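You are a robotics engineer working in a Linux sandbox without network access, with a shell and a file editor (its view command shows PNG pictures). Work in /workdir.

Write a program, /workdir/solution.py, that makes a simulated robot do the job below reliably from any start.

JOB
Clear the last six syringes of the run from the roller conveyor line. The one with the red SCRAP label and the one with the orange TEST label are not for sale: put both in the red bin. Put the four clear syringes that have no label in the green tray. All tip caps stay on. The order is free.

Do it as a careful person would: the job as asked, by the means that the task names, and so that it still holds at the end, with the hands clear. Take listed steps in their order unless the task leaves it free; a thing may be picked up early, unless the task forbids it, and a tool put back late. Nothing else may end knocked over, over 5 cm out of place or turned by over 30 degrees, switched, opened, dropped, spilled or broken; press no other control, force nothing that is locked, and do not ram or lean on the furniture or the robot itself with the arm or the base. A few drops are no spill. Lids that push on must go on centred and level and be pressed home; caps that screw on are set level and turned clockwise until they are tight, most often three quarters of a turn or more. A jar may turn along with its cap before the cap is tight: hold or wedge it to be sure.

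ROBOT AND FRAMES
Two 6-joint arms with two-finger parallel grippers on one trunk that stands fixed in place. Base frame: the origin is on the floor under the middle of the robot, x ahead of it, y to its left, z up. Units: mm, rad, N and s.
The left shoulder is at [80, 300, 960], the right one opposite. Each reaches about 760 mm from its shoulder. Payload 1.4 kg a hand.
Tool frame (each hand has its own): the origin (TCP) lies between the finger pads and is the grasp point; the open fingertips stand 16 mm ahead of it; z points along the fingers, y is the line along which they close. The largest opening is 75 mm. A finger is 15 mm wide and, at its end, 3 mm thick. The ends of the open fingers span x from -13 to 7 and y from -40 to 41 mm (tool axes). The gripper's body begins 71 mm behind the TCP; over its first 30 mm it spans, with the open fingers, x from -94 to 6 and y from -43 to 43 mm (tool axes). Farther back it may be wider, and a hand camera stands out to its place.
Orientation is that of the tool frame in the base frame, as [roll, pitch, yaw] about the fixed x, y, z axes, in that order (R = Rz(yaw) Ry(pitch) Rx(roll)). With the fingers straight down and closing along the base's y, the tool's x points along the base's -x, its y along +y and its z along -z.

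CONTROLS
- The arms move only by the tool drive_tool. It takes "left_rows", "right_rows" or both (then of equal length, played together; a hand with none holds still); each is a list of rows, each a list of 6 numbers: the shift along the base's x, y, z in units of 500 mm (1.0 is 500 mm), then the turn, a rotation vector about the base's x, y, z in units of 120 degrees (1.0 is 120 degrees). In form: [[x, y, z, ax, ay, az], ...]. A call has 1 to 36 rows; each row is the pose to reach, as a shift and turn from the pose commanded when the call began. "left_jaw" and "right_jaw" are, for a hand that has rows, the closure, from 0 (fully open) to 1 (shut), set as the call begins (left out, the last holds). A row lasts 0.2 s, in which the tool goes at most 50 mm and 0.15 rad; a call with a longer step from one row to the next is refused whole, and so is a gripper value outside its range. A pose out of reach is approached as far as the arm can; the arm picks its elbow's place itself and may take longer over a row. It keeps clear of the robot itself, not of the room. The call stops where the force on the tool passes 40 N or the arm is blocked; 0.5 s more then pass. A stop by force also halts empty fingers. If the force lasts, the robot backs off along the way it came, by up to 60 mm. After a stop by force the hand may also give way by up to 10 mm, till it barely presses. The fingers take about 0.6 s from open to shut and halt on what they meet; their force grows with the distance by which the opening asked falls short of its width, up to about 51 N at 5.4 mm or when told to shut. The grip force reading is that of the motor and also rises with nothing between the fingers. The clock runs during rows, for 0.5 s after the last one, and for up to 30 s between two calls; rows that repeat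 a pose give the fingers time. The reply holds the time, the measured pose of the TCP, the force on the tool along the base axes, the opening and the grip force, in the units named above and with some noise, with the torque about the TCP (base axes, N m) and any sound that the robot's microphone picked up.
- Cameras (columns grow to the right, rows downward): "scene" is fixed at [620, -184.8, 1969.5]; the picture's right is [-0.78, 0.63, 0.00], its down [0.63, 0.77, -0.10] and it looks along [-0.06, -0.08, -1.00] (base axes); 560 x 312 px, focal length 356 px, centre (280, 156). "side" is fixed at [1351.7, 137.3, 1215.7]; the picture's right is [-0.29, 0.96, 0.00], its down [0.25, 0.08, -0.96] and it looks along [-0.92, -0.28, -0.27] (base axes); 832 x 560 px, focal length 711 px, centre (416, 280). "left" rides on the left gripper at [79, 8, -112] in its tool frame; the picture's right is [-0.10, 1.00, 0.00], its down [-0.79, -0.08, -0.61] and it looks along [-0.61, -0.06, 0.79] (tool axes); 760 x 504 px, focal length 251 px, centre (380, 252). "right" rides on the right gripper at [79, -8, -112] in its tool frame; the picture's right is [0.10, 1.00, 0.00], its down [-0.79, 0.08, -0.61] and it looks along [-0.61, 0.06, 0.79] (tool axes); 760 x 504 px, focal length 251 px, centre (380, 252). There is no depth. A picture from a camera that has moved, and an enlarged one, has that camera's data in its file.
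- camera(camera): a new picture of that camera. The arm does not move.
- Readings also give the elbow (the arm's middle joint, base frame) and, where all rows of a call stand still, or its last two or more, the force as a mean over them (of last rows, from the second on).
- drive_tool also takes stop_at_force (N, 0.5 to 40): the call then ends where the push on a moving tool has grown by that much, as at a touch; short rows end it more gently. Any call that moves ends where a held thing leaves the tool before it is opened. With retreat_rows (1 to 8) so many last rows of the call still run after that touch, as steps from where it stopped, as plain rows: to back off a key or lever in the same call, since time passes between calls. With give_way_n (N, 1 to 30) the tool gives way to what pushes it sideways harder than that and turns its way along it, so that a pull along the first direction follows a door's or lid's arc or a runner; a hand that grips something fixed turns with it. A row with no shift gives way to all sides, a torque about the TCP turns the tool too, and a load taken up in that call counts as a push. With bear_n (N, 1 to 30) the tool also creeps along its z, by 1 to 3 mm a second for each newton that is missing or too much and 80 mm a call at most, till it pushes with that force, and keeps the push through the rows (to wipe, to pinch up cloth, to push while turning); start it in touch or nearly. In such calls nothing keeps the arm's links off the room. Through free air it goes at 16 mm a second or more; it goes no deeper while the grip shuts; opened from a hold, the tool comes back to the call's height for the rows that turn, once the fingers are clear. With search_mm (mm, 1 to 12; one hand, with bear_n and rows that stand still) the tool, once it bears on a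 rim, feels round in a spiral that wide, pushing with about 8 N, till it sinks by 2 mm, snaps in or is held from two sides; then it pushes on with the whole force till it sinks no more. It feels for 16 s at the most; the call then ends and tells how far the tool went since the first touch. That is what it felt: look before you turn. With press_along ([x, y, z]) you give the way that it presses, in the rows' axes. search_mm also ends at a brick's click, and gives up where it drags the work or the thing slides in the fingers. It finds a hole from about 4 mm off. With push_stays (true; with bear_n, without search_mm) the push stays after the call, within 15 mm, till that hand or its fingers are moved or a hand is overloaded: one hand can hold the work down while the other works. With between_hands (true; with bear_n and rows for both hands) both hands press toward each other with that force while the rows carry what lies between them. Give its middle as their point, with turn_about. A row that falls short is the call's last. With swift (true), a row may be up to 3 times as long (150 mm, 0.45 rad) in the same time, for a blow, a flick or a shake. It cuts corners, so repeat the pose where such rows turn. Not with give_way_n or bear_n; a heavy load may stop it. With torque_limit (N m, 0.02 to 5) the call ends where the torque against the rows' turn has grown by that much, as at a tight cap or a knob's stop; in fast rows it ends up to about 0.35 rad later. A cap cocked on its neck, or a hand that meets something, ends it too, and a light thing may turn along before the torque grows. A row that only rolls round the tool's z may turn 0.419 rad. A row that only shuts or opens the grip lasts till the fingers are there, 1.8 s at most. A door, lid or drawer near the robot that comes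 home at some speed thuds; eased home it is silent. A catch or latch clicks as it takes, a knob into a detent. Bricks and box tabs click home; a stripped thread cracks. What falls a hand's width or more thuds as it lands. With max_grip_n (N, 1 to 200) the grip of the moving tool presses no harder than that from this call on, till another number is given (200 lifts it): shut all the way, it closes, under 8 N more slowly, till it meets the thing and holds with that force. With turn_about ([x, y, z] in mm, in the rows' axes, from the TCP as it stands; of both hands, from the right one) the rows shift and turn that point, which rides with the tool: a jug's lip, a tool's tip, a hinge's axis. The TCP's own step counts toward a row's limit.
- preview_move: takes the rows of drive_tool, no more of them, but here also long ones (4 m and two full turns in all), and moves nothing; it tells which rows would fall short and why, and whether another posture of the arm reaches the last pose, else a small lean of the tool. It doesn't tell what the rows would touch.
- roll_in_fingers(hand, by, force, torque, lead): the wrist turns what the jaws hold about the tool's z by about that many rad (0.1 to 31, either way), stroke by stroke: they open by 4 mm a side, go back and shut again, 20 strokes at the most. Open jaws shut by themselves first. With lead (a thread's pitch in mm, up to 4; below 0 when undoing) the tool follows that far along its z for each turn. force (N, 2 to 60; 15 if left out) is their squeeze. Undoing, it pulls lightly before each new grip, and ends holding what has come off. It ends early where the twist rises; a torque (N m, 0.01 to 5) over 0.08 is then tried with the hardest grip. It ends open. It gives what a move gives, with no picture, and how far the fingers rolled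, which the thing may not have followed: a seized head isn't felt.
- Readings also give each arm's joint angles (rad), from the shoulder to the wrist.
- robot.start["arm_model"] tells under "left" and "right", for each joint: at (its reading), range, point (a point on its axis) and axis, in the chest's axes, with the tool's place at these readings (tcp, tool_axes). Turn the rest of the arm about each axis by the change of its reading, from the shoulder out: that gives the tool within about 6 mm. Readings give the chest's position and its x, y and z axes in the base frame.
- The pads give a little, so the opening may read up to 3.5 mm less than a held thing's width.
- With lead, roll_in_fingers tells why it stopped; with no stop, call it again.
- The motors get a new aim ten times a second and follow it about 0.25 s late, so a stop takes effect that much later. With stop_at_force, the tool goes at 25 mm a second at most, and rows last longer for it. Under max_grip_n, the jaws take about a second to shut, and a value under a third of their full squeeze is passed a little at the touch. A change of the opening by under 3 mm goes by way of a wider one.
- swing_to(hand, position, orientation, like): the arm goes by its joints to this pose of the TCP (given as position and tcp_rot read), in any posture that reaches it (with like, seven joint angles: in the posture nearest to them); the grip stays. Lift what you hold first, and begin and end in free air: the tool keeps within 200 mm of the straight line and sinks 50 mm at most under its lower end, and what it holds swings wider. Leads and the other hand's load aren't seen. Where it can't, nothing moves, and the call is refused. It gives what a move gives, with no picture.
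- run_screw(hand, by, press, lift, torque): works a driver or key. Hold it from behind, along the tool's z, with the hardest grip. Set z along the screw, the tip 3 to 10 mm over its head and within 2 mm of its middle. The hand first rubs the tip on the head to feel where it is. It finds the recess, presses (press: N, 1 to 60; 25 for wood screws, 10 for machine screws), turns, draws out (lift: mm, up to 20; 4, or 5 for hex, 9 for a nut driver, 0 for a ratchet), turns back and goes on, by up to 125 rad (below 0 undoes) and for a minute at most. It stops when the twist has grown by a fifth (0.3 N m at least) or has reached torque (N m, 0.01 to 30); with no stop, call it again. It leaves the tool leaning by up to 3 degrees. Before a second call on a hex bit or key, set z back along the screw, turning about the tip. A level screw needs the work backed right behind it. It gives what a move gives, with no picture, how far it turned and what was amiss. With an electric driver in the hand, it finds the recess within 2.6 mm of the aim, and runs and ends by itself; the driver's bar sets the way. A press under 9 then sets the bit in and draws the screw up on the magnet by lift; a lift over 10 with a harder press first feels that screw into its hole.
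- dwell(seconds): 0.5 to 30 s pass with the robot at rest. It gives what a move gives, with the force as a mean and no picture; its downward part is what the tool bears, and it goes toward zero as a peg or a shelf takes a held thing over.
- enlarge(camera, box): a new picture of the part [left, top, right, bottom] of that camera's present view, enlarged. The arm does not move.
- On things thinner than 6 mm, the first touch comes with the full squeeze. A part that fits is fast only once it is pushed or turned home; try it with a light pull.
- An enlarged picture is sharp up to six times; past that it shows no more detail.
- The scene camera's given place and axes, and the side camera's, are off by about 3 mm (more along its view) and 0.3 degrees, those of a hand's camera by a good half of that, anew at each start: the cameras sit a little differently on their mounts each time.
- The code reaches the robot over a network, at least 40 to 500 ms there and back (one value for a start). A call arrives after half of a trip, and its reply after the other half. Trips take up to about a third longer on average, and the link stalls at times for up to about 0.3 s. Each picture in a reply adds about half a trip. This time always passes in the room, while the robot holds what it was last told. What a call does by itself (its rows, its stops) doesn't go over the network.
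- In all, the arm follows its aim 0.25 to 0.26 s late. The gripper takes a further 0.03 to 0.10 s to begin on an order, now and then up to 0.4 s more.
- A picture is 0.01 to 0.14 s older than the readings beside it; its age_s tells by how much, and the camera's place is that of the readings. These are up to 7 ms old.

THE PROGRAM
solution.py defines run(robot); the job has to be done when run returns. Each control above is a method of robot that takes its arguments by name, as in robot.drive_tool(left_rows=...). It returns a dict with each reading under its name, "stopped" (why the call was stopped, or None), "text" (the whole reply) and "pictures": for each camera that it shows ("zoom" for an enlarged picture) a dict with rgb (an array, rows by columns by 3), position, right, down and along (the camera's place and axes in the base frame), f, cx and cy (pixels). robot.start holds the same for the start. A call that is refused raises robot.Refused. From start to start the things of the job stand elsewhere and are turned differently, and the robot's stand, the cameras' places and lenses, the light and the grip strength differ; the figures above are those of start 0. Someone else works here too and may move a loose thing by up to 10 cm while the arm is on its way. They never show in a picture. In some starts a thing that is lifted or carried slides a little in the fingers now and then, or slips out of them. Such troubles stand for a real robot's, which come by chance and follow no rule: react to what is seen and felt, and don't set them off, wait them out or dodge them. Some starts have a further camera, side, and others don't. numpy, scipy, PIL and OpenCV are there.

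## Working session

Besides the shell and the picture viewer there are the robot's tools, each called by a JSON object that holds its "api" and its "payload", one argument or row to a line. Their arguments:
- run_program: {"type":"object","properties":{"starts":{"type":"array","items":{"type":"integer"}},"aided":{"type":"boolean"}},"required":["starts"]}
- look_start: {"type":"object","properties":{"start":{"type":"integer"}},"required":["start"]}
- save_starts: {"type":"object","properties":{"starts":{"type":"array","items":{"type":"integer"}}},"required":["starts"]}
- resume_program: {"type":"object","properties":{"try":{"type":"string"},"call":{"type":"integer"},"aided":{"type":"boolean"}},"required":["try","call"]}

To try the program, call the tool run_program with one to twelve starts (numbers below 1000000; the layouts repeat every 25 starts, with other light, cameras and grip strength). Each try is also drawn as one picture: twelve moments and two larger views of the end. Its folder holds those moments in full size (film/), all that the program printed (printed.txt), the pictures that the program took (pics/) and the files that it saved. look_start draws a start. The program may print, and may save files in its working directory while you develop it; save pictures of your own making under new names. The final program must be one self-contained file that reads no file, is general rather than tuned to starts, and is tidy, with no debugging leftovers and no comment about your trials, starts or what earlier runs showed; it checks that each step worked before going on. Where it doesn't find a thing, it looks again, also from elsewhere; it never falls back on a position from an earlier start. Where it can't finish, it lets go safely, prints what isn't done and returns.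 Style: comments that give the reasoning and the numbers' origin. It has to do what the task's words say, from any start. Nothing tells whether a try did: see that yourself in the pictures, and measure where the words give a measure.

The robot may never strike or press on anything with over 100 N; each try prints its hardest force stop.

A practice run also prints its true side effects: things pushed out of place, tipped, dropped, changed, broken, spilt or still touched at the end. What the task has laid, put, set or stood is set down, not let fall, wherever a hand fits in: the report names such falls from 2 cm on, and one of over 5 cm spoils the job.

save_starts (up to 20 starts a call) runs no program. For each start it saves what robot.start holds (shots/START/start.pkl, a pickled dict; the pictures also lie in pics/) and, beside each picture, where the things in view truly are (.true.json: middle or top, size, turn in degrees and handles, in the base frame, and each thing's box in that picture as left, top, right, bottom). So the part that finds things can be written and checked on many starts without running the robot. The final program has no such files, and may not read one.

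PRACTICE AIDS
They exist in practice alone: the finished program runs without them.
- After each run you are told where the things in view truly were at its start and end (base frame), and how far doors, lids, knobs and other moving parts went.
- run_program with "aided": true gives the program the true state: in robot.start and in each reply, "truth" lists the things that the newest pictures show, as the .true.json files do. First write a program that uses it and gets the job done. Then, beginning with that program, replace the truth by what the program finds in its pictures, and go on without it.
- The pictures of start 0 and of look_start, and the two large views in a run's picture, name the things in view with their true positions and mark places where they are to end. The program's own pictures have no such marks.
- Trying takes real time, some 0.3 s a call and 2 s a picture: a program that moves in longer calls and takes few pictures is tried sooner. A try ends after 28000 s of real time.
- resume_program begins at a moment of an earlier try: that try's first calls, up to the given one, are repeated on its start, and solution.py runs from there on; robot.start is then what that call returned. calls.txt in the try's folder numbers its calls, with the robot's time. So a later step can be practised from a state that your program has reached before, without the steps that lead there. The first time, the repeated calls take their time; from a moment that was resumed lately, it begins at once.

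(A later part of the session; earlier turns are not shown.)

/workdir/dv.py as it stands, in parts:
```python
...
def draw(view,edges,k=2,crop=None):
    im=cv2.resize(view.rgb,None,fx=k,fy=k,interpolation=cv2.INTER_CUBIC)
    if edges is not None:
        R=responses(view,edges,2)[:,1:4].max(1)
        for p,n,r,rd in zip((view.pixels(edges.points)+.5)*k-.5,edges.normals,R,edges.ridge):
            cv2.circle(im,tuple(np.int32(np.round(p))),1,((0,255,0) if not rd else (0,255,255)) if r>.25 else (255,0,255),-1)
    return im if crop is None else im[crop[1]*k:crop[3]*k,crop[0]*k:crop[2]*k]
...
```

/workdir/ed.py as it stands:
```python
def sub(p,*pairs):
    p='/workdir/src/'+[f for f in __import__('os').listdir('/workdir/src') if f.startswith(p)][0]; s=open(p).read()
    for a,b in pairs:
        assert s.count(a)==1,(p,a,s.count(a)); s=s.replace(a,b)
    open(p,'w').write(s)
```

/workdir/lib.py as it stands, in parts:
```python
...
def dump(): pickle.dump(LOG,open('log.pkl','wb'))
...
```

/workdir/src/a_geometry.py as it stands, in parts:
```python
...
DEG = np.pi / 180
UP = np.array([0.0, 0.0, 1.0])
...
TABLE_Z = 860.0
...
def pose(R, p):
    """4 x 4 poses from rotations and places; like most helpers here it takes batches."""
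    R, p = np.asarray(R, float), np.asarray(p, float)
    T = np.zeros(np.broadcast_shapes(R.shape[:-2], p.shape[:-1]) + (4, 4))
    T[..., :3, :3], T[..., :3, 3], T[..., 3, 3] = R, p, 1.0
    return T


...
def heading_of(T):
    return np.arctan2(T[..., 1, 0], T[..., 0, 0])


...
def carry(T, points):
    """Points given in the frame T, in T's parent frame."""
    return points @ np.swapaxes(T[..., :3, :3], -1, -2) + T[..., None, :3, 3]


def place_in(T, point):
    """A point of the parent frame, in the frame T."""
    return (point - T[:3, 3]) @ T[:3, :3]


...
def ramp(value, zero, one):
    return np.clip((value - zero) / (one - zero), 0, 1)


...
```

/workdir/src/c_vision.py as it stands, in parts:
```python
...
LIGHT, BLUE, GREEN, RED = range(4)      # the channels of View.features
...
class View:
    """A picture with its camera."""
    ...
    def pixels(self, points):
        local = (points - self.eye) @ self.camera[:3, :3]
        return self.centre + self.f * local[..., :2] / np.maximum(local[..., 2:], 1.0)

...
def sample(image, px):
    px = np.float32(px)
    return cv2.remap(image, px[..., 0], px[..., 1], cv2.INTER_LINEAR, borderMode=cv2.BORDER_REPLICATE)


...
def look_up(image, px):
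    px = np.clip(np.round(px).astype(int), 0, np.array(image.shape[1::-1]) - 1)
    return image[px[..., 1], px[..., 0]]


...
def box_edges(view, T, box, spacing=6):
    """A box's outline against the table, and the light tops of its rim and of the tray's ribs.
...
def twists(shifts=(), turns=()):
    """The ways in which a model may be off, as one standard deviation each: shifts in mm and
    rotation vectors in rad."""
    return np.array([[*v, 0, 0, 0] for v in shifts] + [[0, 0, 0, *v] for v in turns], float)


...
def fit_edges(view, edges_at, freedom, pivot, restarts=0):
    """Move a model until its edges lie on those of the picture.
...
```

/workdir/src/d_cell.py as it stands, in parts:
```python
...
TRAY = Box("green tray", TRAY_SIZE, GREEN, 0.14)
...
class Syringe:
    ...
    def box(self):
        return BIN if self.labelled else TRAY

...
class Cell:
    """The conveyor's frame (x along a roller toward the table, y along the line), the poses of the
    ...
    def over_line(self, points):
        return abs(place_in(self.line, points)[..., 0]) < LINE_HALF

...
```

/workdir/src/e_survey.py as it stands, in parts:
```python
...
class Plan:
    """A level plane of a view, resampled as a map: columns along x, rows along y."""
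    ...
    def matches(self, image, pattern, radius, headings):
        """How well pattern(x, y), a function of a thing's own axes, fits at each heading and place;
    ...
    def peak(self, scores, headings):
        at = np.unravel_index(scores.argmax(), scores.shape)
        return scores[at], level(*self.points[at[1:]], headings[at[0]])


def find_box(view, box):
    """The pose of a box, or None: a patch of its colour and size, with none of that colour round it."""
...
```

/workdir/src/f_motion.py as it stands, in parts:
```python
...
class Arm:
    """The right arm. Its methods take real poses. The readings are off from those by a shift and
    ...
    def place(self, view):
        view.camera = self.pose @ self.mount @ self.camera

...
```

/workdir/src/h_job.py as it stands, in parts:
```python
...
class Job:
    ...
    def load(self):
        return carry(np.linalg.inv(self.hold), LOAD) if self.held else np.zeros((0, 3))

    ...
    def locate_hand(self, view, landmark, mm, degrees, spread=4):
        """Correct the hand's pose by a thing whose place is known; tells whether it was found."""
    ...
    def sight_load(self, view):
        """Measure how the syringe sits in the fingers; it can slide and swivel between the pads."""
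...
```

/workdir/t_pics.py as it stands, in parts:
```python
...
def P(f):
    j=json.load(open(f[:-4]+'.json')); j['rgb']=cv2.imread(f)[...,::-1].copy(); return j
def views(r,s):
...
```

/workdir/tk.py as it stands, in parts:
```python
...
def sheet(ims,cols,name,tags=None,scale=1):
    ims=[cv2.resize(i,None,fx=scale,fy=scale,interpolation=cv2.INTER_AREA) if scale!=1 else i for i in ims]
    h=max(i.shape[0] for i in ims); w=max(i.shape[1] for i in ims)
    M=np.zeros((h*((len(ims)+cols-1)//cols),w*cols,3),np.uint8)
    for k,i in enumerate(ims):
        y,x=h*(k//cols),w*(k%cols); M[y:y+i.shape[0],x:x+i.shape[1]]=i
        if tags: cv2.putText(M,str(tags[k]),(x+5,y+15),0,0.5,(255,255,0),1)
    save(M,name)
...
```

View /workdir/view/a.png

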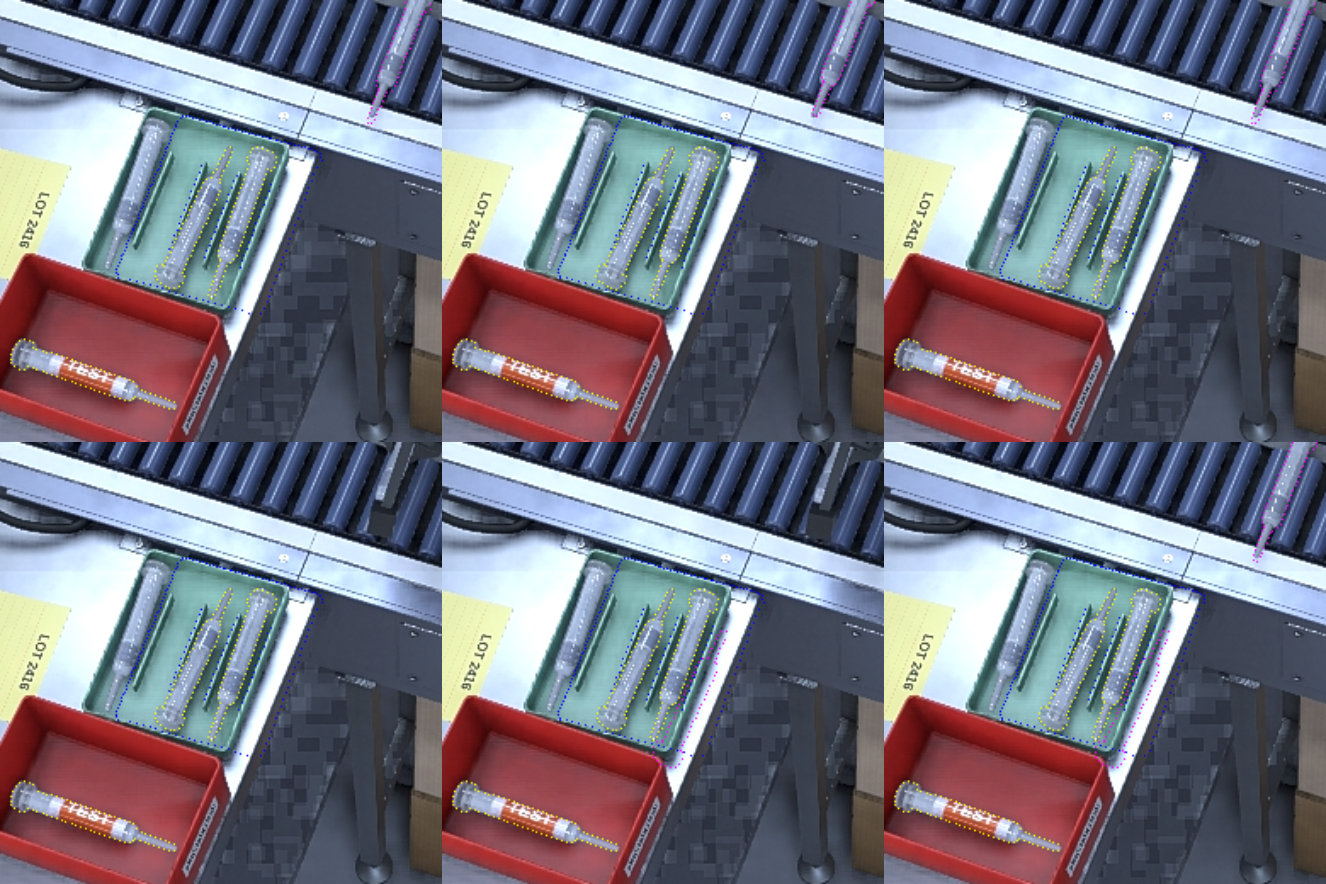

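```bash
cd /workdir && cat > t_805.py <<'EOF'
from t_pics import *
V=dict((n,v) for n,v in itertools.islice(views(50,805185),6))
pickle.dump({n:dict(rgb=v.rgb,right=v.camera[:3,0],down=v.camera[:3,1],along=v.camera[:3,2],position=v.eye,f=v.f,cx=v.centre[0]+.5,cy=v.centre[1]+.5) for n,v in V.items()},open('view/805.pkl','wb'))
good=find_box(V['002_scene.png'],TRAY); ims=[]
for n in ('002_scene.png','118_scene.png','156_scene.png'):
    view=V[n]; box=TRAY
    plan = Plan(view, TABLE_Z + 0.7 * box.size[2], 4.0)
    colour = plan.features[..., box.channel]; med=np.median(colour[plan.seen])
    colour = ramp(colour - med, 0.25 * box.tint, 0.75 * box.tint)
    colour[sample(view.rgb, plan.px)[..., :2].min(-1) > 240] = 0
    c0=colour.copy()
    colour = cv2.morphologyEx(colour, cv2.MORPH_CLOSE, cv2.getStructuringElement(cv2.MORPH_ELLIPSE, (9, 9)))
    def pattern(x, y):
        outside = np.maximum(abs(x) - box.size[0] / 2, abs(y) - box.size[1] / 2)
        return (outside < 0) - 1.0 * ((outside >= 0) & (outside < 24))
    headings = np.arange(0, 180, 5) * DEG
    scores = plan.matches(colour, pattern, 150, headings); score,T=plan.peak(scores,headings); T[2,3]=TABLE_Z
    print(n,'median',med.round(3),'score',score.round(2),'off',place_in(good,T[:3,3]).round(),round((heading_of(T)-heading_of(good))/DEG))
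    x,y=np.int32(view.pixels(good[:3,3])); crop=(x-110,y-110,x+110,y+110)
    for S in (T,good):
        fit = fit_edges(view, lambda move: box_edges(view, move @ S, box, 4),twists(6 * S[:3, :2].T, [4 * DEG * UP]), S[:3, 3], restarts=6)
        print('   fit %.2f %.2f'%(fit.support,fit.weakest),place_in(good,(fit.move@S)[:3,3]).round())
        ims.append(draw(view,box_edges(view,fit.move@S,box,4),2,crop)[::1,::1])
    g=view.features[crop[1]:crop[3],crop[0]:crop[2],GREEN]
    ims.append(cv2.resize(np.dstack([np.uint8(np.clip(128+(g-med)*600,0,255))]*3),None,fx=2,fy=2))
    i,j=np.unravel_index(np.linalg.norm(plan.points[...,:2]-good[:2,3],axis=-1).argmin(),colour.shape)
    ims.append(cv2.resize(np.uint8(np.dstack([colour,c0,c0])[i-44:i+44,j-44:j+44]*255),None,fx=5,fy=5,interpolation=0))
sheet(ims,4,'a',scale=.8)
EOF
python t_805.py
```

```text
002_scene.png median -0.133 score 0.69 off [19.  9.  0.] -92
   fit 0.35 0.32 [-16.   7.   0.]
   fit 0.72 0.58 [-0. -0.  0.]
118_scene.png median -0.134 score 0.69 off [19.  9.  0.] -92
   fit 0.35 0.30 [-16.   7.   0.]
   fit 0.70 0.53 [0. 0. 0.]
156_scene.png median -0.134 score 0.69 off [19.  9.  0.] -92
   fit 0.36 0.30 [-16.   7.   0.]
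   fit 0.70 0.53 [ 0. -0.  0.]
```

View /workdir/view/a.png

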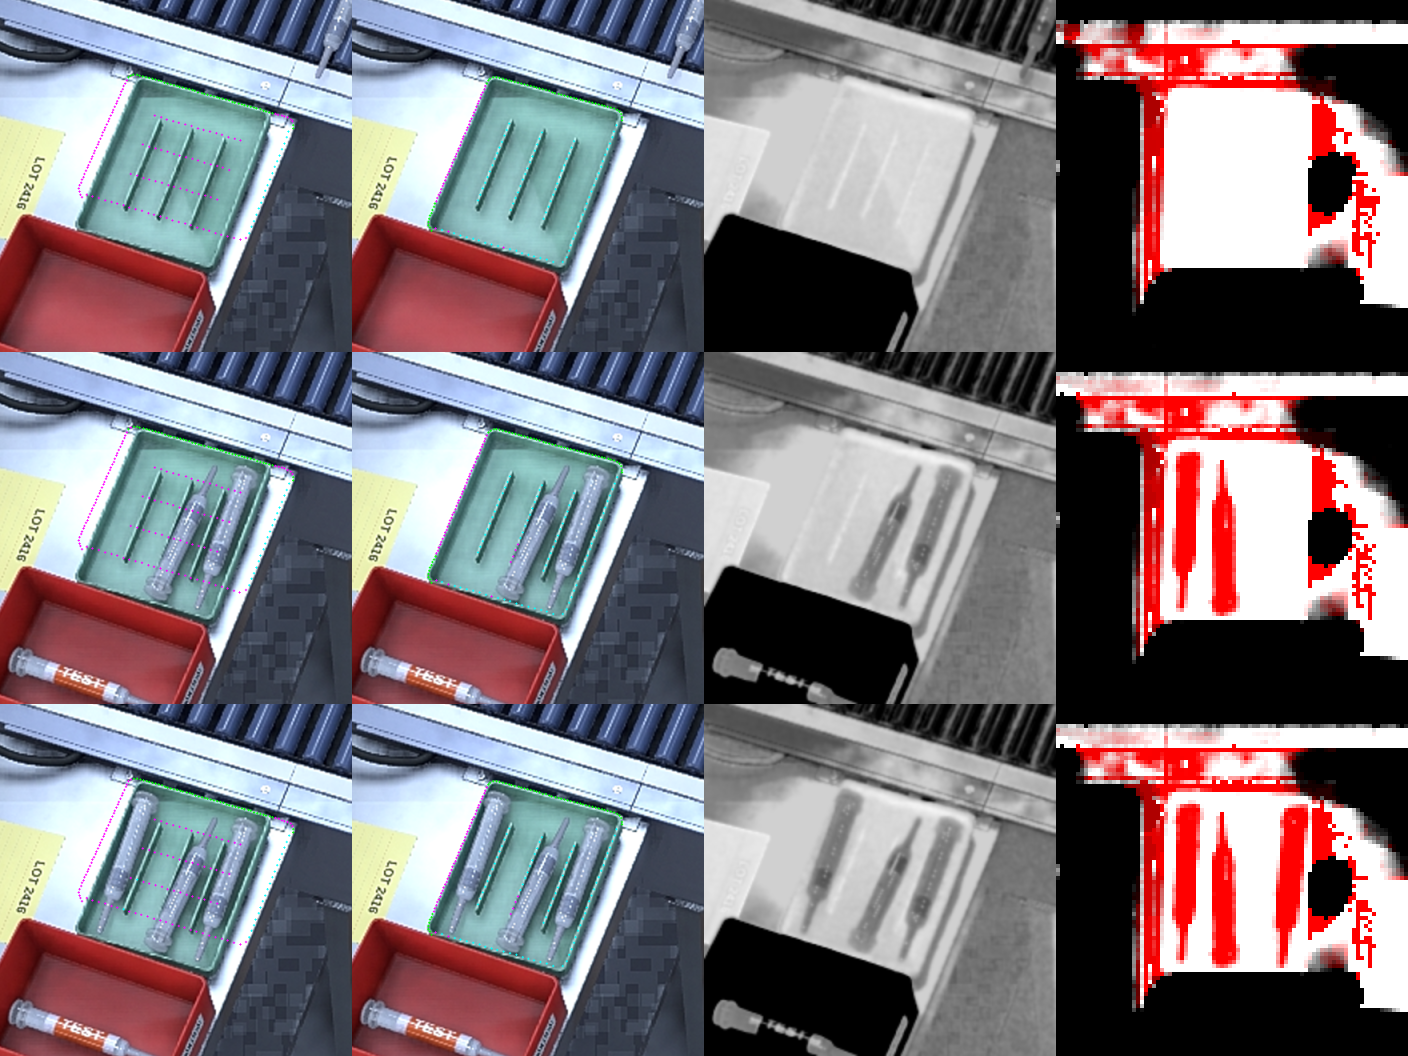

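```bash
cd /workdir && cat t_reg.py && cat > t_805b.py <<'EOF'
from t_pics import *
V={n:View(p) for n,p in pickle.load(open('view/805.pkl','rb')).items()}
good=find_box(V['002_scene.png'],TRAY); view=V['156_scene.png']; box=TRAY
bad=find_box(view,TRAY); print('bad',place_in(good,bad[:3,3]).round())
for S in (bad,good):
    fit = fit_edges(view, lambda move: box_edges(view, move @ S, box, 4),twists(6 * S[:3, :2].T, [4 * DEG * UP]), S[:3, 3])
    print('   fit %.2f %.2f'%(fit.support,fit.weakest),place_in(good,(fit.move@S)[:3,3]).round())
pts=carry(good,np.array([[0,y,10] for y in range(-130,131,10)],float))
for y,p in zip(range(-130,131,10),view.pixels(pts)): print(y,look_up(view.rgb,p),look_up(view.features,p)[GREEN].round(2),end=' | ')
print()
for f in sorted(glob.glob('runs/050*/pics/002_scene.png'))+sorted(glob.glob('runs/048*/pics/002_scene.png'))[:6]:
    v=View(P(f)); top=v.rgb.max(-1); g=v.features[...,GREEN]
    print(f[5:20],' '.join('%5.2f'%np.median(g[(top>=a)&(top<b)]) for a,b in zip((40,80,120,160,200,220,235,245,252),(80,120,160,200,220,235,245,252,256))),'%.3f'%np.mean(top>250))
EOF
python t_805b.py 2>/dev/null; ls runs | cut -c1-3 | uniq -c | tr '\n' ' '; nproc
```

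```text
"replay all scene surveys of the given runs; print only what is odd"
import os; os.environ['OMP_NUM_THREADS']=os.environ['OPENBLAS_NUM_THREADS']='1'
from t_pics import *
from multiprocessing import Pool
cv2.setNumThreads(1)
def one(d):
    r,s=d[5:].split('_start'); line=None; foot=np.array([60,-300,919.]); out=[]; n=0; low=[]
    for name,v in views(r,s):
        c=Cell(line); c.boxes={b:find_box(v,b) for b in (TRAY,BIN)}; n+=1
        if any(T is None for T in c.boxes.values()): out.append(name[:3]+' nobox'); continue
        if line is None: line=c.line=find_line(v,(c.boxes[TRAY][:3,3]+foot)/2)
        S=[]
        for y in find_syringes(v,c,None,foot):
            if not any(map(y.coincides,S)): S.append(y)
        odd=[(y.pose[:3,3].round().tolist(),y.labelled) for y in S if not c.is_done(y) and not c.in_valley(y.pose)]
        if len(S)!=6 or odd or sum(y.labelled for y in S)!=2: out.append((name[:3],len(S),odd))
    return d,n,out
if __name__=='__main__':
    D=[d for r in sys.argv[1:] for d in sorted(glob.glob('runs/%03d_*'%int(r)))]; N=0
    with Pool() as p:
        for d,n,out in p.imap(one,D):
            N+=n
            if out: print(d,n,str(out)[:300],flush=True)
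    print('views',N)
bad [ 0. 33.  0.]
   fit 0.56 0.27 [ 0. 33.  0.]
   fit 0.70 0.53 [ 0. -0.  0.]
-130 [240 250 191] 0.04 | -120 [255 255 255] 0.02 | -110 [249 255 255] 0.0 | -100 [255 255 255] 0.0 | -90 [255 255 255] 0.0 | -80 [255 255 255] 0.0 | -70 [54 87 91] -0.03 | -60 [170 191 225] -0.14 | -50 [153 171 202] -0.15 | -40 [62 89 93] -0.03 | -30 [118 159 157] 0.01 | -20 [133 180 182] -0.01 | -10 [145 196 196] -0.0 | 0 [ 77 113 115] -0.02 | 10 [135 152 184] -0.15 | 20 [118 136 158] -0.13 | 30 [60 95 94] 0.01 | 40 [ 73  95 106] -0.09 | 50 [145 164 194] -0.14 | 60 [41 59 70] -0.1 | 70 [ 70 110 110] 0.0 | 80 [181 203 236] -0.12 | 90 [255 255 255] -0.0 | 100 [65 67 76] -0.09 | 110 [72 80 97] -0.15 | 120 [63 72 87] -0.14 | 130 [65 73 88] -0.14 | 
050_start23636/ -0.04 -0.05 -0.06 -0.06 -0.04 -0.04 -0.03 -0.02 -0.00 0.040
050_start278645 -0.04 -0.06 -0.08 -0.08 -0.08 -0.08 -0.07 -0.07 -0.02 0.023
050_start286517 -0.06 -0.08 -0.09 -0.09 -0.10 -0.07 -0.06 -0.06 -0.00 0.061
050_start383996 -0.02 -0.03 -0.03 -0.02 -0.02 -0.01 -0.01 -0.01  0.00 0.016
050_start469364 -0.04 -0.06 -0.08 -0.08 -0.09 -0.09 -0.08 -0.03 -0.01 0.015
050_start515790 -0.04 -0.06 -0.07 -0.07 -0.08 -0.04 -0.03 -0.02 -0.01 0.029
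050_start54894/ -0.06 -0.09 -0.10 -0.09 -0.08 -0.07 -0.07 -0.01 -0.01 0.008
050_start630591 -0.06 -0.09 -0.09 -0.08 -0.03 -0.01 -0.05 -0.04 -0.24 0.000
050_start671109 -0.04 -0.08 -0.09 -0.08 -0.09 -0.10 -0.10 -0.05 -0.00 0.040
050_start805185 -0.12 -0.11 -0.14 -0.15 -0.14 -0.14 -0.13 -0.12 -0.04 0.044
050_start808112 -0.05 -0.08 -0.09 -0.09 -0.08 -0.08 -0.08 -0.07 -0.01 0.042
050_start979518 -0.04 -0.05 -0.07 -0.07 -0.06 -0.06 -0.05 -0.04 -0.00 0.068
048_start448/pi -0.03 -0.04 -0.06 -0.02 -0.02 -0.02 -0.01 -0.01 -0.01 0.014
048_start449/pi -0.08 -0.08 -0.10 -0.11 -0.11 -0.10 -0.09 -0.08 -0.00 0.126
048_start450/pi -0.09 -0.13 -0.14 -0.13 -0.11 -0.06 -0.03 -0.02 -0.13 0.000
048_start451/pi -0.06 -0.07 -0.08 -0.09 -0.10 -0.07 -0.03 -0.03 -0.00 0.011
048_start452/pi -0.09 -0.11 -0.12 -0.12 -0.08 -0.07 -0.07 -0.06 -0.06 0.001
048_start453/pi -0.03 -0.05 -0.07 -0.06 -0.05 -0.03 -0.01 -0.01 -0.01 0.028
      1 003       1 004       1 005       1 006       1 007       6 008       1 009       1 010       8 011       6 012       4 013       3 014       6 015       4 016      12 017       6 018       8 019      10 020      12 021      10 022       7 023       6 024       8 025      12 026       2 027       1 028       1 029      12 030      12 031       1 032       1 033       1 034       1 035       1 036       1 037       6 038       1 039       1 040      12 041       1 042       6 043       1 044       6 045       1 046       5 047      12 048      10 049      12 050 2
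```

```bash
cd /workdir && cat ed.py && cat t_439.py | head -30 && ls runs/*/log.pkl | wc -l && for r in $(ls runs | cut -c1-3 | uniq); do echo -n "$r:$(ls runs/${r}_*/log.pkl 2>/dev/null | wc -l)/$(ls -d runs/${r}_*/pics 2>/dev/null | wc -l) "; done; df -h . | tail -1; ls shots | wc -l
```

```text
def sub(p,*pairs):
    p='/workdir/src/'+[f for f in __import__('os').listdir('/workdir/src') if f.startswith(p)][0]; s=open(p).read()
    for a,b in pairs:
        assert s.count(a)==1,(p,a,s.count(a)); s=s.replace(a,b)
    open(p,'w').write(s)
from t_pics import *
V=dict(views('41','439'))
for n,v in V.items():
    T=find_box(v,BIN); print(n,T[:3,3].round(1),np.degrees(heading_of(T)).round(1))
Rc=np.column_stack([[0.10,1.0,0],[-0.79,0.08,-0.61],[-0.61,0.06,0.79]]); C=pose(Rotation.from_matrix(Rc).as_matrix(),[79,-8,-112])
ims=[]
for n,sc in (('028','002'),('031','002'),('218','195'),('220','195'),('235','224'),('238','224')):
    v=View(P(f'runs/041_start439/pics/{n}_right.png')); B=find_box(V[sc+'_scene.png'],BIN)
    tool=v.camera@np.linalg.inv(C)
    vis=uncovered(v,hand_solids(tool,16))
    fit=fit_edges(v,lambda m:vis(box_edges(v,m@B,BIN)),twists(7*np.eye(3),3*DEG*np.eye(3)),tool[:3,3],restarts=16)
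    found=np.linalg.inv(fit.move)@tool
    print(n,'support %.2f weakest %.2f doubt %.1f'%(fit.support,fit.weakest,fit.doubt),(found[:3,3]-tool[:3,3]).round(1),np.degrees(turn_of(found[:3,:3]@tool[:3,:3].T)).round(1))
    im=v.rgb.copy()
    for p in v.pixels(vis(box_edges(v,fit.move@B,BIN)).points): cv2.circle(im,tuple(np.int32(p.round())),1,(255,255,0),-1)
    ims.append(im[:330,130:560])
sheet(ims,3,'a')
150
003:0/0 004:1/0 005:1/0 006:1/0 007:1/1 008:6/6 009:0/1 010:0/1 011:8/8 012:6/6 013:4/4 014:3/3 015:6/6 016:4/4 017:12/12 018:6/6 019:8/8 020:10/10 021:12/12 022:0/10 023:7/7 024:6/6 025:8/8 026:0/12 027:2/2 028:0/0 029:0/0 030:0/12 031:0/12 032:0/1 033:0/1 034:0/1 035:0/0 036:0/1 037:0/0 038:6/6 039:1/1 040:1/1 041:0/12 042:1/1 043:6/6 044:1/1 045:6/6 046:1/1 047:5/5 048:0/12 049:10/10 050:0/12 /dev/vda        252G   16G   66G  19% /
25
```

```bash
cd /workdir && cat > t_wb.py <<'EOF'
from t_pics import *
R=[]
for f in sorted(glob.glob('runs/0[2-5]*/pics/000_scene.png')):
    row=[]
    for g in (f,f.replace('scene','right')):
        im=np.float32(cv2.imread(g)[...,::-1]); r,gg,b=cv2.split(np.log(cv2.GaussianBlur(im,(0,0),.7)+25)); m=(im.max(-1)>100)&(im.max(-1)<240)
        row+=[np.median((gg-r)[m]),np.median((gg-b)[m]),np.median((b-r)[m]),np.median(b-r),np.mean(im.max(-1)>250),np.median(im)/100]
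    R.append(row)
R=np.array(R); print(len(R)); print('scene: g-r g-b b-r b-r(all) clipped median | hand')
print(np.percentile(R,[0,5,25,50,75,95,100],axis=0).round(2))
print('magenta',np.sort(np.maximum(R[:,0],R[:,1]))[:8].round(2),np.sort(np.maximum(R[:,6],R[:,7]))[:8].round(2))
EOF
python t_wb.py
```

```text
161
scene: g-r g-b b-r b-r(all) clipped median | hand
[[-0.04 -0.15 -0.01 -0.01  0.    0.88 -0.05 -0.14 -0.01 -0.03  0.    0.73]
 [-0.02 -0.12  0.01 -0.    0.    1.   -0.02 -0.12  0.02 -0.    0.    0.82]
 [-0.   -0.1   0.07  0.05  0.    1.13 -0.   -0.1   0.07  0.04  0.    0.88]
 [ 0.02 -0.08  0.1   0.09  0.02  1.22  0.02 -0.08  0.1   0.07  0.03  0.98]
 [ 0.03 -0.06  0.12  0.11  0.04  1.32  0.04 -0.07  0.14  0.11  0.05  1.05]
 [ 0.06 -0.03  0.17  0.16  0.09  1.47  0.06 -0.04  0.2   0.16  0.1   1.14]
 [ 0.08 -0.    0.23  0.21  0.14  1.66  0.08 -0.01  0.21  0.17  0.13  1.26]]
magenta [-0.04 -0.04 -0.03 -0.03 -0.03 -0.03 -0.02 -0.02] [-0.04 -0.04 -0.04 -0.03 -0.03 -0.03 -0.03 -0.02]
```

```bash
cd /workdir && python - <<'EOF'
from ed import sub
sub('c',("""        self.features = cv2.merge([r, b, np.minimum(g - r, g - b), r - np.maximum(g, b)])
""","""        # Most of the room is grey, so its median tells the cast of light and camera. Bleached
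        # glare has lost that cast; were it not evened out, glare would be as green as the tray.
        cast = np.median((b - r)[::4, ::4])
        green = np.minimum(g - r - max(cast, 0), g - b + min(cast, 0))
        self.features = cv2.merge([r, b, green, r - np.maximum(g, b)])
"""))
EOF
cat > t_ab.py <<'EOF'
"A/B harness: old and new source on stored pictures"
import os; os.environ['OMP_NUM_THREADS']=os.environ['OPENBLAS_NUM_THREADS']='1'
import glob,pickle,sys,types,numpy as np,cv2
from multiprocessing import Pool
from tk import sheet
cv2.setNumThreads(1); np.set_printoptions(suppress=True,linewidth=170)
def mod(d):
    m=types.ModuleType(d.replace('/','_')); sys.modules[m.__name__]=m; m.note=lambda *a:None
    exec(''.join(open(f).read() for f in sorted(glob.glob(d+'/[a-h]_*.py'))),m.__dict__); return m
OLD,NEW=mod(os.environ.get('OLD','old/v29_final_f')),mod('src')
def spoil(rgb,k):
    "harsher cameras: 1 blue cast and over-exposure, 2 warm and dark with grain, 3 blur and magenta"
    if not k: return rgb
    im=np.float32(rgb); white=np.clip((im.min(-1,keepdims=True)-240)/12,0,1); r=np.random.default_rng(0)
    if k==1: im=im*np.float32([1.08,1.14,1.22])
    if k==2: im=im*np.float32([.78,.72,.64])+r.normal(0,2.5,im.shape)
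    if k==3: im=cv2.GaussianBlur(im*np.float32([1.04,1.0,1.05]),(0,0),0.9)
    return np.uint8(np.clip(im+white*80*(k!=2),0,255))
def pic(p,k=0):
    return dict(p,rgb=spoil(cv2.imdecode(p['rgb'],1),k))
def job(M,D,e):
    S=e['state']; J=M.Job.__new__(M.Job); A=J.arm=M.Arm.__new__(M.Arm)
    if ('A',M) not in D: D['A',M]=M.Arm(types.SimpleNamespace(start=D['start']))
    vars(A).update(vars(D['A',M])); A.shift,A.twist,A.width=S['shift'],S['twist'],S['width']
    J.cell=M.Cell(S['line']); J.cell.boxes={b:S['boxes'][b.name] for b in (M.TRAY,M.BIN)}; J.cell.syringes=[M.Syringe(*s) for s in S['syr']]
    J.hold=S['hold']; J.held=S['held'] and M.Syringe(*S['held']); J.troubles=0; J.pinch=M.IN_VALLEY; J.errors={}
    return J
def hand_view(M,J,e,k=0):
    v=M.View(pic(e['pics']['right'],k)); J.arm.reading=v.camera@np.linalg.inv(J.arm.camera); J.arm.place(v); return v
EOF
cat > t_ab_hand.py <<'EOF'
"hand pictures over the tray: t_ab_hand.py spoil runs..."
from t_ab import *
K=int(sys.argv[1]); LAST={}
def spy(M):
    f=M.fit_edges
    def g(*a,**k): F=f(*a,**k); LAST.setdefault('f',F); return F
    M.fit_edges=g
spy(OLD); spy(NEW)
def one(f):
    D=pickle.load(open(f,'rb')); out=[]; n=0
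    for e in D['log']:
        S=e.get('state')
        if not S or not S['held'] or S['held'][1] or 'twist' not in S or len(S['boxes'])<2: continue
        if np.linalg.norm(e['pics']['right']['position'][:2]-S['boxes']['green tray'][:2,3])>170: continue
        n+=1
        if n%3!=1: continue
        row=[]
        for M in (OLD,NEW):
            J=job(M,D,e); v=hand_view(M,J,e,K)
            if J.cell.over_line(J.arm.pose[:3,3]): break
            LAST.clear(); ok=J.locate_hand(v,M.TRAY,7,3); F=LAST['f']; p=J.arm.pose[:3,3]; LAST.clear()
            try: J.sight_load(v)
            except M.Trouble: pass
            row+=[ok,F.support,F.weakest,LAST['f'].support if LAST else 0,*p,*np.linalg.inv(J.hold)[:3,3]]
        else: out.append(((f[5:-8],e['n']),row))
    return out
if __name__=='__main__':
    with Pool() as p: R=sum(p.map(one,[f for r in sys.argv[2:] for f in sorted(glob.glob('runs/%03d_*/log.pkl'%int(r)))],1),[])
    A=np.array([r for _,r in R],float); o,n=A[:,:10],A[:,10:]; print(len(A),'views; found old %d new %d'%(o[:,0].sum(),n[:,0].sum()))
    for i,t in ((1,'support'),(2,'weakest'),(3,'load')): print(t,np.percentile(o[:,i],[0,5,25,50]).round(2),np.percentile(n[:,i],[0,5,25,50]).round(2))
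    both=(o[:,0]*n[:,0])>0
    print('pose diff',np.percentile(np.linalg.norm((o-n)[both,4:7],axis=1),[50,95,100]).round(1),'hold diff',np.percentile(np.linalg.norm((o-n)[both,7:],axis=1),[50,95,100]).round(1))
    for (t,_),a,b in zip(R,o,n):
        if not b[0] or (a[0] and np.linalg.norm((a-b)[4:7])>3): print(t,a[:4].round(2),b[:4].round(2),(b-a)[4:7].round(1))
EOF
time timeout 570 python t_ab_hand.py 0 21 23 24 25 38 49 2>&1 | tail -30
```

```text
136 views; found old 115 new 114
support [0.34 0.67 0.96 0.99] [0.38 0.67 0.97 1.  ]
weakest [0.   0.01 0.75 0.94] [0.   0.01 0.85 0.98]
load [0.64 0.86 0.92 0.96] [0.59 0.86 0.92 0.95]
pose diff [0.2 1.2 9.9] hold diff [0.  0.4 2.1]
('021_start210', 88) [1.   0.99 0.9  0.99] [1.   1.   0.98 0.99] [0.4 4.4 1.5]
('024_start11', 88) [0.   0.34 0.03 0.95] [0.   0.38 0.01 0.95] [0. 0. 0.]
('024_start18', 175) [0.   0.76 0.06 0.98] [0.   0.75 0.06 0.98] [0. 0. 0.]
('024_start2', 121) [0.  1.  1.  0.9] [0.   0.97 0.83 0.91] [0. 0. 0.]
('024_start2', 155) [0.   0.83 0.01 0.83] [0.   0.83 0.01 0.83] [0. 0. 0.]
('024_start20', 96) [0.   0.66 0.23 0.99] [0.   0.68 0.   0.95] [0. 0. 0.]
('024_start20', 128) [0.   0.69 0.   0.92] [0.   0.69 0.   0.92] [0. 0. 0.]
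('024_start20', 175) [0.   0.61 0.   0.98] [0.   0.61 0.07 0.98] [0. 0. 0.]
('024_start20', 207) [0.   0.69 0.01 0.9 ] [0.   0.68 0.01 0.89] [0. 0. 0.]
('024_start20', 290) [0.   0.67 0.27 0.97] [0.   0.69 0.   0.95] [0. 0. 0.]
('024_start20', 350) [0.   0.68 0.   0.91] [0.   0.67 0.01 0.91] [0. 0. 0.]
('024_start20', 369) [0.   0.96 0.74 0.97] [0.   0.67 0.   0.99] [0. 0. 0.]
('024_start20', 429) [0.   0.68 0.01 0.9 ] [0.   0.67 0.   0.91] [0. 0. 0.]
('024_start20', 448) [0.   0.69 0.29 0.93] [0.   0.67 0.   0.94] [0. 0. 0.]
('024_start24', 107) [0.   0.71 0.01 0.93] [0.   0.7  0.01 0.93] [0. 0. 0.]
('024_start24', 158) [0.   0.66 0.16 0.92] [0.   0.6  0.04 0.92] [0. 0. 0.]
('024_start9', 162) [1.   0.98 0.94 0.99] [1.   0.91 0.62 0.99] [ 9.5 -2.7 -0.5]
('025_start1', 105) [0.   0.97 0.85 0.94] [0.   0.97 0.85 0.94] [0. 0. 0.]
('025_start1', 179) [1.   0.99 0.93 0.91] [0.   1.   0.96 0.93] [ 13.8 -14.4  -4.6]
('025_start11', 149) [0.   0.66 0.11 0.92] [0.   0.63 0.12 0.95] [0. 0. 0.]
('025_start11', 191) [0.   0.97 0.65 0.96] [0.   0.99 0.92 0.8 ] [0. 0. 0.]
('025_start18', 155) [0.   0.72 0.09 0.96] [0.   0.7  0.09 0.96] [0. 0. 0.]
('025_start22', 121) [0.   0.46 0.   0.86] [0.   0.49 0.   0.84] [0. 0. 0.]
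('025_start6', 122) [0.   0.57 0.21 0.91] [0.   0.63 0.17 0.91] [0. 0. 0.]
real	0m25.609s
user	0m48.864s
sys	0m1.220s
```

```bash
cd /workdir && for k in 0 1 2 3; do echo "== spoil $k"; timeout 280 python t_ab_hand.py $k 19 20 21 23 38 43 45 49 2>&1 | tail -22; done
```

```text
== spoil 0
166 views; found old 152 new 152
support [0.35 0.63 0.97 1.  ] [0.32 0.63 0.99 1.  ]
weakest [0.   0.02 0.81 0.96] [0.   0.02 0.91 0.98]
load [0.56 0.8  0.91 0.95] [0.54 0.78 0.91 0.95]
pose diff [0.3 1.3 4.7] hold diff [0.  0.3 1. ]
('021_start210', 88) [1.   0.99 0.9  0.99] [1.   1.   0.98 0.99] [0.4 4.4 1.5]
('045_start307', 210) [0.   0.63 0.01 0.89] [0.   0.63 0.01 0.83] [0. 0. 0.]
('045_start307', 242) [0.   0.35 0.01 0.65] [0.   0.38 0.01 0.65] [0. 0. 0.]
('045_start307', 307) [0.   0.62 0.04 0.75] [0.   0.62 0.04 0.75] [0. 0. 0.]
('045_start307', 339) [0.   0.46 0.   0.8 ] [0.   0.52 0.02 0.78] [0. 0. 0.]
('045_start307', 405) [0.   0.63 0.04 0.81] [0.   0.63 0.   0.78] [0. 0. 0.]
('045_start307', 437) [0.   0.55 0.01 0.78] [0.   0.56 0.02 0.71] [0. 0. 0.]
('045_start307', 503) [0.   0.65 0.04 0.69] [0.   0.66 0.05 0.63] [0. 0. 0.]
('045_start307', 535) [0.   0.56 0.01 0.81] [0.   0.55 0.   0.8 ] [0. 0. 0.]
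('045_start307', 601) [0.   0.64 0.01 0.85] [0.   0.63 0.01 0.83] [0. 0. 0.]
('045_start307', 633) [0.   0.37 0.01 0.83] [0.   0.32 0.01 0.79] [0. 0. 0.]
('045_start307', 699) [0.   0.62 0.05 0.56] [0.   0.62 0.04 0.54] [0. 0. 0.]
('045_start307', 731) [0.   0.51 0.01 0.74] [0.   0.51 0.   0.76] [0. 0. 0.]
('045_start307', 797) [0.   0.66 0.04 0.83] [0.   0.66 0.04 0.82] [0. 0. 0.]
('045_start307', 829) [0.   0.38 0.01 0.82] [0.   0.38 0.01 0.81] [0. 0. 0.]
== spoil 1
166 views; found old 152 new 152
support [0.34 0.64 0.94 0.98] [0.35 0.63 0.98 0.99]
weakest [0.   0.01 0.7  0.9 ] [0.   0.01 0.88 0.96]
load [0.55 0.77 0.92 0.95] [0.53 0.8  0.92 0.96]
pose diff [0.4 2.4 4.1] hold diff [ 0.1  0.3 13.3]
('019_start81', 84) [1.   1.   1.   0.99] [1.   1.   1.   0.99] [ 0.9 -3.3 -1.1]
('020_start10', 250) [1.   0.97 0.67 0.99] [1.   1.   1.   0.99] [-0.5  3.5 -0.4]
('045_start307', 210) [0.   0.64 0.01 0.89] [0.   0.64 0.01 0.83] [0. 0. 0.]
('045_start307', 242) [0.   0.42 0.01 0.64] [0.   0.39 0.01 0.66] [0. 0. 0.]
('045_start307', 307) [0.   0.69 0.15 0.79] [0.   0.63 0.06 0.8 ] [0. 0. 0.]
('045_start307', 339) [0.   0.56 0.01 0.8 ] [0.   0.55 0.01 0.8 ] [0. 0. 0.]
('045_start307', 405) [0.   0.64 0.   0.81] [0.   0.66 0.   0.8 ] [0. 0. 0.]
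('045_start307', 437) [0.   0.57 0.   0.72] [0.   0.56 0.01 0.76] [0. 0. 0.]
('045_start307', 503) [0.   0.65 0.04 0.69] [0.   0.63 0.   0.63] [0. 0. 0.]
('045_start307', 535) [0.   0.55 0.01 0.77] [0.   0.55 0.01 0.81] [0. 0. 0.]
('045_start307', 601) [0.   0.64 0.05 0.88] [0.   0.64 0.04 0.82] [0. 0. 0.]
('045_start307', 633) [0.   0.34 0.   0.84] [0.   0.35 0.   0.8 ] [0. 0. 0.]
('045_start307', 699) [0.   0.65 0.05 0.55] [0.   0.64 0.05 0.53] [0. 0. 0.]
('045_start307', 731) [0.   0.51 0.   0.73] [0.   0.51 0.   0.8 ] [0. 0. 0.]
('045_start307', 797) [0.   0.65 0.01 0.82] [0.   0.66 0.04 0.82] [0. 0. 0.]
('045_start307', 829) [0.   0.53 0.01 0.79] [0.   0.57 0.01 0.81] [0. 0. 0.]
('049_start334', 175) [1.   0.95 0.73 0.97] [1.   0.99 0.88 0.97] [ 3.8 -1.3  0.1]
== spoil 2
('045_start307', 210) [0.   0.69 0.03 0.78] [0.   0.67 0.09 0.8 ] [0. 0. 0.]
('045_start307', 242) [0.   0.46 0.06 0.69] [0.   0.44 0.01 0.71] [0. 0. 0.]
('045_start307', 307) [0.   0.66 0.1  0.56] [0.   0.65 0.07 0.68] [0. 0. 0.]
('045_start307', 339) [0.   0.56 0.08 0.57] [0.   0.55 0.01 0.69] [0. 0. 0.]
('045_start307', 405) [0.   0.67 0.05 0.74] [0.   0.64 0.09 0.74] [0. 0. 0.]
('045_start307', 437) [0.   0.56 0.01 0.61] [0.   0.54 0.04 0.56] [0. 0. 0.]
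('045_start307', 503) [0.   0.64 0.13 0.7 ] [0.   0.64 0.09 0.7 ] [0. 0. 0.]
('045_start307', 535) [0.   0.5  0.01 0.57] [0.   0.51 0.04 0.59] [0. 0. 0.]
('045_start307', 601) [0.   0.66 0.01 0.68] [0.   0.68 0.08 0.77] [0. 0. 0.]
('045_start307', 633) [0.   0.52 0.01 0.82] [0.   0.34 0.02 0.84] [0. 0. 0.]
('045_start307', 699) [0.   0.65 0.1  0.55] [0.   0.66 0.13 0.6 ] [0. 0. 0.]
('045_start307', 731) [0.   0.57 0.06 0.57] [0.   0.55 0.06 0.62] [0. 0. 0.]
('045_start307', 797) [0.   0.65 0.11 0.78] [0.   0.68 0.04 0.8 ] [0. 0. 0.]
('045_start307', 829) [0.   0.54 0.04 0.57] [0.   0.34 0.01 0.56] [0. 0. 0.]
('045_start316', 86) [1.   1.   1.   0.97] [1.   1.   1.   0.96] [ 3.5  0.5 -1.5]
('045_start316', 118) [1.   1.   1.   0.97] [1.   1.   1.   0.97] [ 4.  -0.1 -1.8]
('045_start316', 178) [1.   1.   1.   0.97] [1.   1.   1.   0.93] [ 3.2  1.1 -0.9]
('049_start327', 70) [1.   1.   1.   0.93] [1.   1.   1.   0.93] [ 3.6  0.8 -1.1]
('049_start327', 98) [1.   1.   1.   0.94] [1.   1.   0.96 0.93] [ 4.6  0.7 -1.5]
('049_start328', 178) [1.   0.99 0.94 0.97] [1.   0.99 0.94 0.96] [ 2.5  1.5 -1.5]
('049_start330', 177) [1.   0.99 0.84 0.9 ] [1.  1.  1.  0.9] [ 3.2  0.6 -0.1]
('049_start331', 175) [1.   1.   0.98 0.91] [1.   1.   1.   0.94] [ 1.2 -3.7 -1.9]
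== spoil 3
support [0.31 0.62 0.96 0.99] [0.31 0.62 0.98 0.99]
weakest [0.   0.02 0.76 0.92] [0.   0.04 0.88 0.96]
load [0.58 0.72 0.9  0.95] [0.46 0.68 0.9  0.95]
pose diff [0.4 1.5 4.9] hold diff [0.  0.5 2.1]
('019_start125', 179) [1.   0.94 0.71 0.91] [1.   0.97 0.77 0.93] [ 2.9  1.5 -0.1]
('021_start210', 88) [1.   0.99 0.9  0.99] [1.   1.   0.98 0.99] [1.  2.7 0.6]
('021_start222', 125) [1.   0.84 0.39 0.94] [1.   0.83 0.63 0.94] [ 1.  -4.5  1.5]
('045_start307', 210) [0.   0.62 0.01 0.89] [0.   0.62 0.01 0.83] [0. 0. 0.]
('045_start307', 242) [0.   0.33 0.01 0.58] [0.   0.36 0.01 0.59] [0. 0. 0.]
('045_start307', 307) [0.   0.62 0.04 0.72] [0.   0.62 0.04 0.71] [0. 0. 0.]
('045_start307', 339) [0.   0.57 0.01 0.75] [0.   0.57 0.01 0.77] [0. 0. 0.]
('045_start307', 405) [0.   0.62 0.04 0.81] [0.   0.62 0.04 0.8 ] [0. 0. 0.]
('045_start307', 437) [0.   0.54 0.01 0.67] [0.   0.55 0.01 0.51] [0. 0. 0.]
('045_start307', 503) [0.   0.65 0.05 0.63] [0.   0.65 0.04 0.57] [0. 0. 0.]
('045_start307', 535) [0.   0.55 0.01 0.7 ] [0.   0.55 0.01 0.49] [0. 0. 0.]
('045_start307', 601) [0.   0.61 0.01 0.81] [0.   0.63 0.05 0.8 ] [0. 0. 0.]
('045_start307', 633) [0.   0.31 0.02 0.81] [0.   0.31 0.01 0.79] [0. 0. 0.]
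('045_start307', 699) [0.   0.63 0.03 0.69] [0.   0.62 0.04 0.52] [0. 0. 0.]
('045_start307', 731) [0.  0.5 0.  0.7] [0.   0.51 0.   0.46] [0. 0. 0.]
('045_start307', 797) [0.   0.64 0.03 0.79] [0.   0.65 0.04 0.77] [0. 0. 0.]
('045_start307', 829) [0.   0.57 0.01 0.75] [0.   0.58 0.01 0.79] [0. 0. 0.]
('049_start330', 177) [1.   0.92 0.33 0.94] [1.   0.99 0.99 0.93] [ 2.8 -1.2 -0.7]
```

```bash
cd /workdir && cat > t_ab_h2.py <<'EOF'
import sys; sys.argv=[sys.argv[0],'0']
import t_ab_hand as H
from t_ab import *
F=[f for r in (19,20,21,23,38,43,49) for f in sorted(glob.glob('runs/%03d_*/log.pkl'%r))]; A=[]
for k in range(4):
    H.K=k
    with Pool() as p: A.append(np.array([r for _,r in sum(p.map(H.one,F,1),[])],float))
for k in (1,2,3):
    for name,c in (('old',0),('new',10)):
        d=np.linalg.norm((A[k]-A[0])[:,c+4:c+7],axis=1); print(k,name,'found',A[k][:,c].sum(),len(d),'drift',np.percentile(d,[50,90,98,100]).round(1),'support',np.percentile(A[k][:,c+1],[0,5,25]).round(2),'load',np.percentile(A[k][:,c+3],[0,5,25]).round(2))
EOF
timeout 570 python t_ab_h2.py
cat > t_cache.py <<'EOF'
"cache some sharpened scene views of each run as JPEG pictures"
from t_pics import *
from multiprocessing import Pool
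def one(d):
    f='view/cache/%s.pkl'%d[5:]
    if os.path.exists(f): return
    r,s=d[5:].split('_start'); out={}
    for n,v in itertools.islice(views(r,s),7):
        out[n[:3]]=dict(rgb=cv2.imencode('.png',v.rgb)[1],right=v.camera[:3,0],down=v.camera[:3,1],along=v.camera[:3,2],position=v.eye,f=v.f,cx=v.centre[0]+.5,cy=v.centre[1]+.5)
    pickle.dump(out,open(f,'wb'))
os.makedirs('view/cache',exist_ok=True)
with Pool() as p: p.map(one,[d for r in sys.argv[1:] for d in sorted(glob.glob('runs/%03d_*'%int(r)))],1)
EOF
time python t_cache.py 22 26 30 31 41 48 50; du -sh view/cache
```

```text
1 old found 139.0 139 drift [0.7 2.2 4.  6.5] support [0.76 0.89 0.96] load [0.68 0.86 0.93]
1 new found 139.0 139 drift [0.4 1.3 2.3 8. ] support [0.87 0.94 0.98] load [0.71 0.86 0.94]
2 old found 139.0 139 drift [1.2 2.8 3.8 7.4] support [0.86 0.95 0.98] load [0.71 0.86 0.92]
2 new found 139.0 139 drift [0.6 1.6 1.8 2.5] support [0.89 0.97 0.99] load [0.74 0.86 0.91]
3 old found 139.0 139 drift [0.4 1.  1.4 2.1] support [0.75 0.91 0.97] load [0.6  0.82 0.91]
3 new found 139.0 139 drift [0.3 0.9 1.2 3.8] support [0.83 0.94 0.98] load [0.6  0.81 0.92]
1.2G	view/cache
real	1m15.271s
user	2m8.435s
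sys	0m6.599s
```

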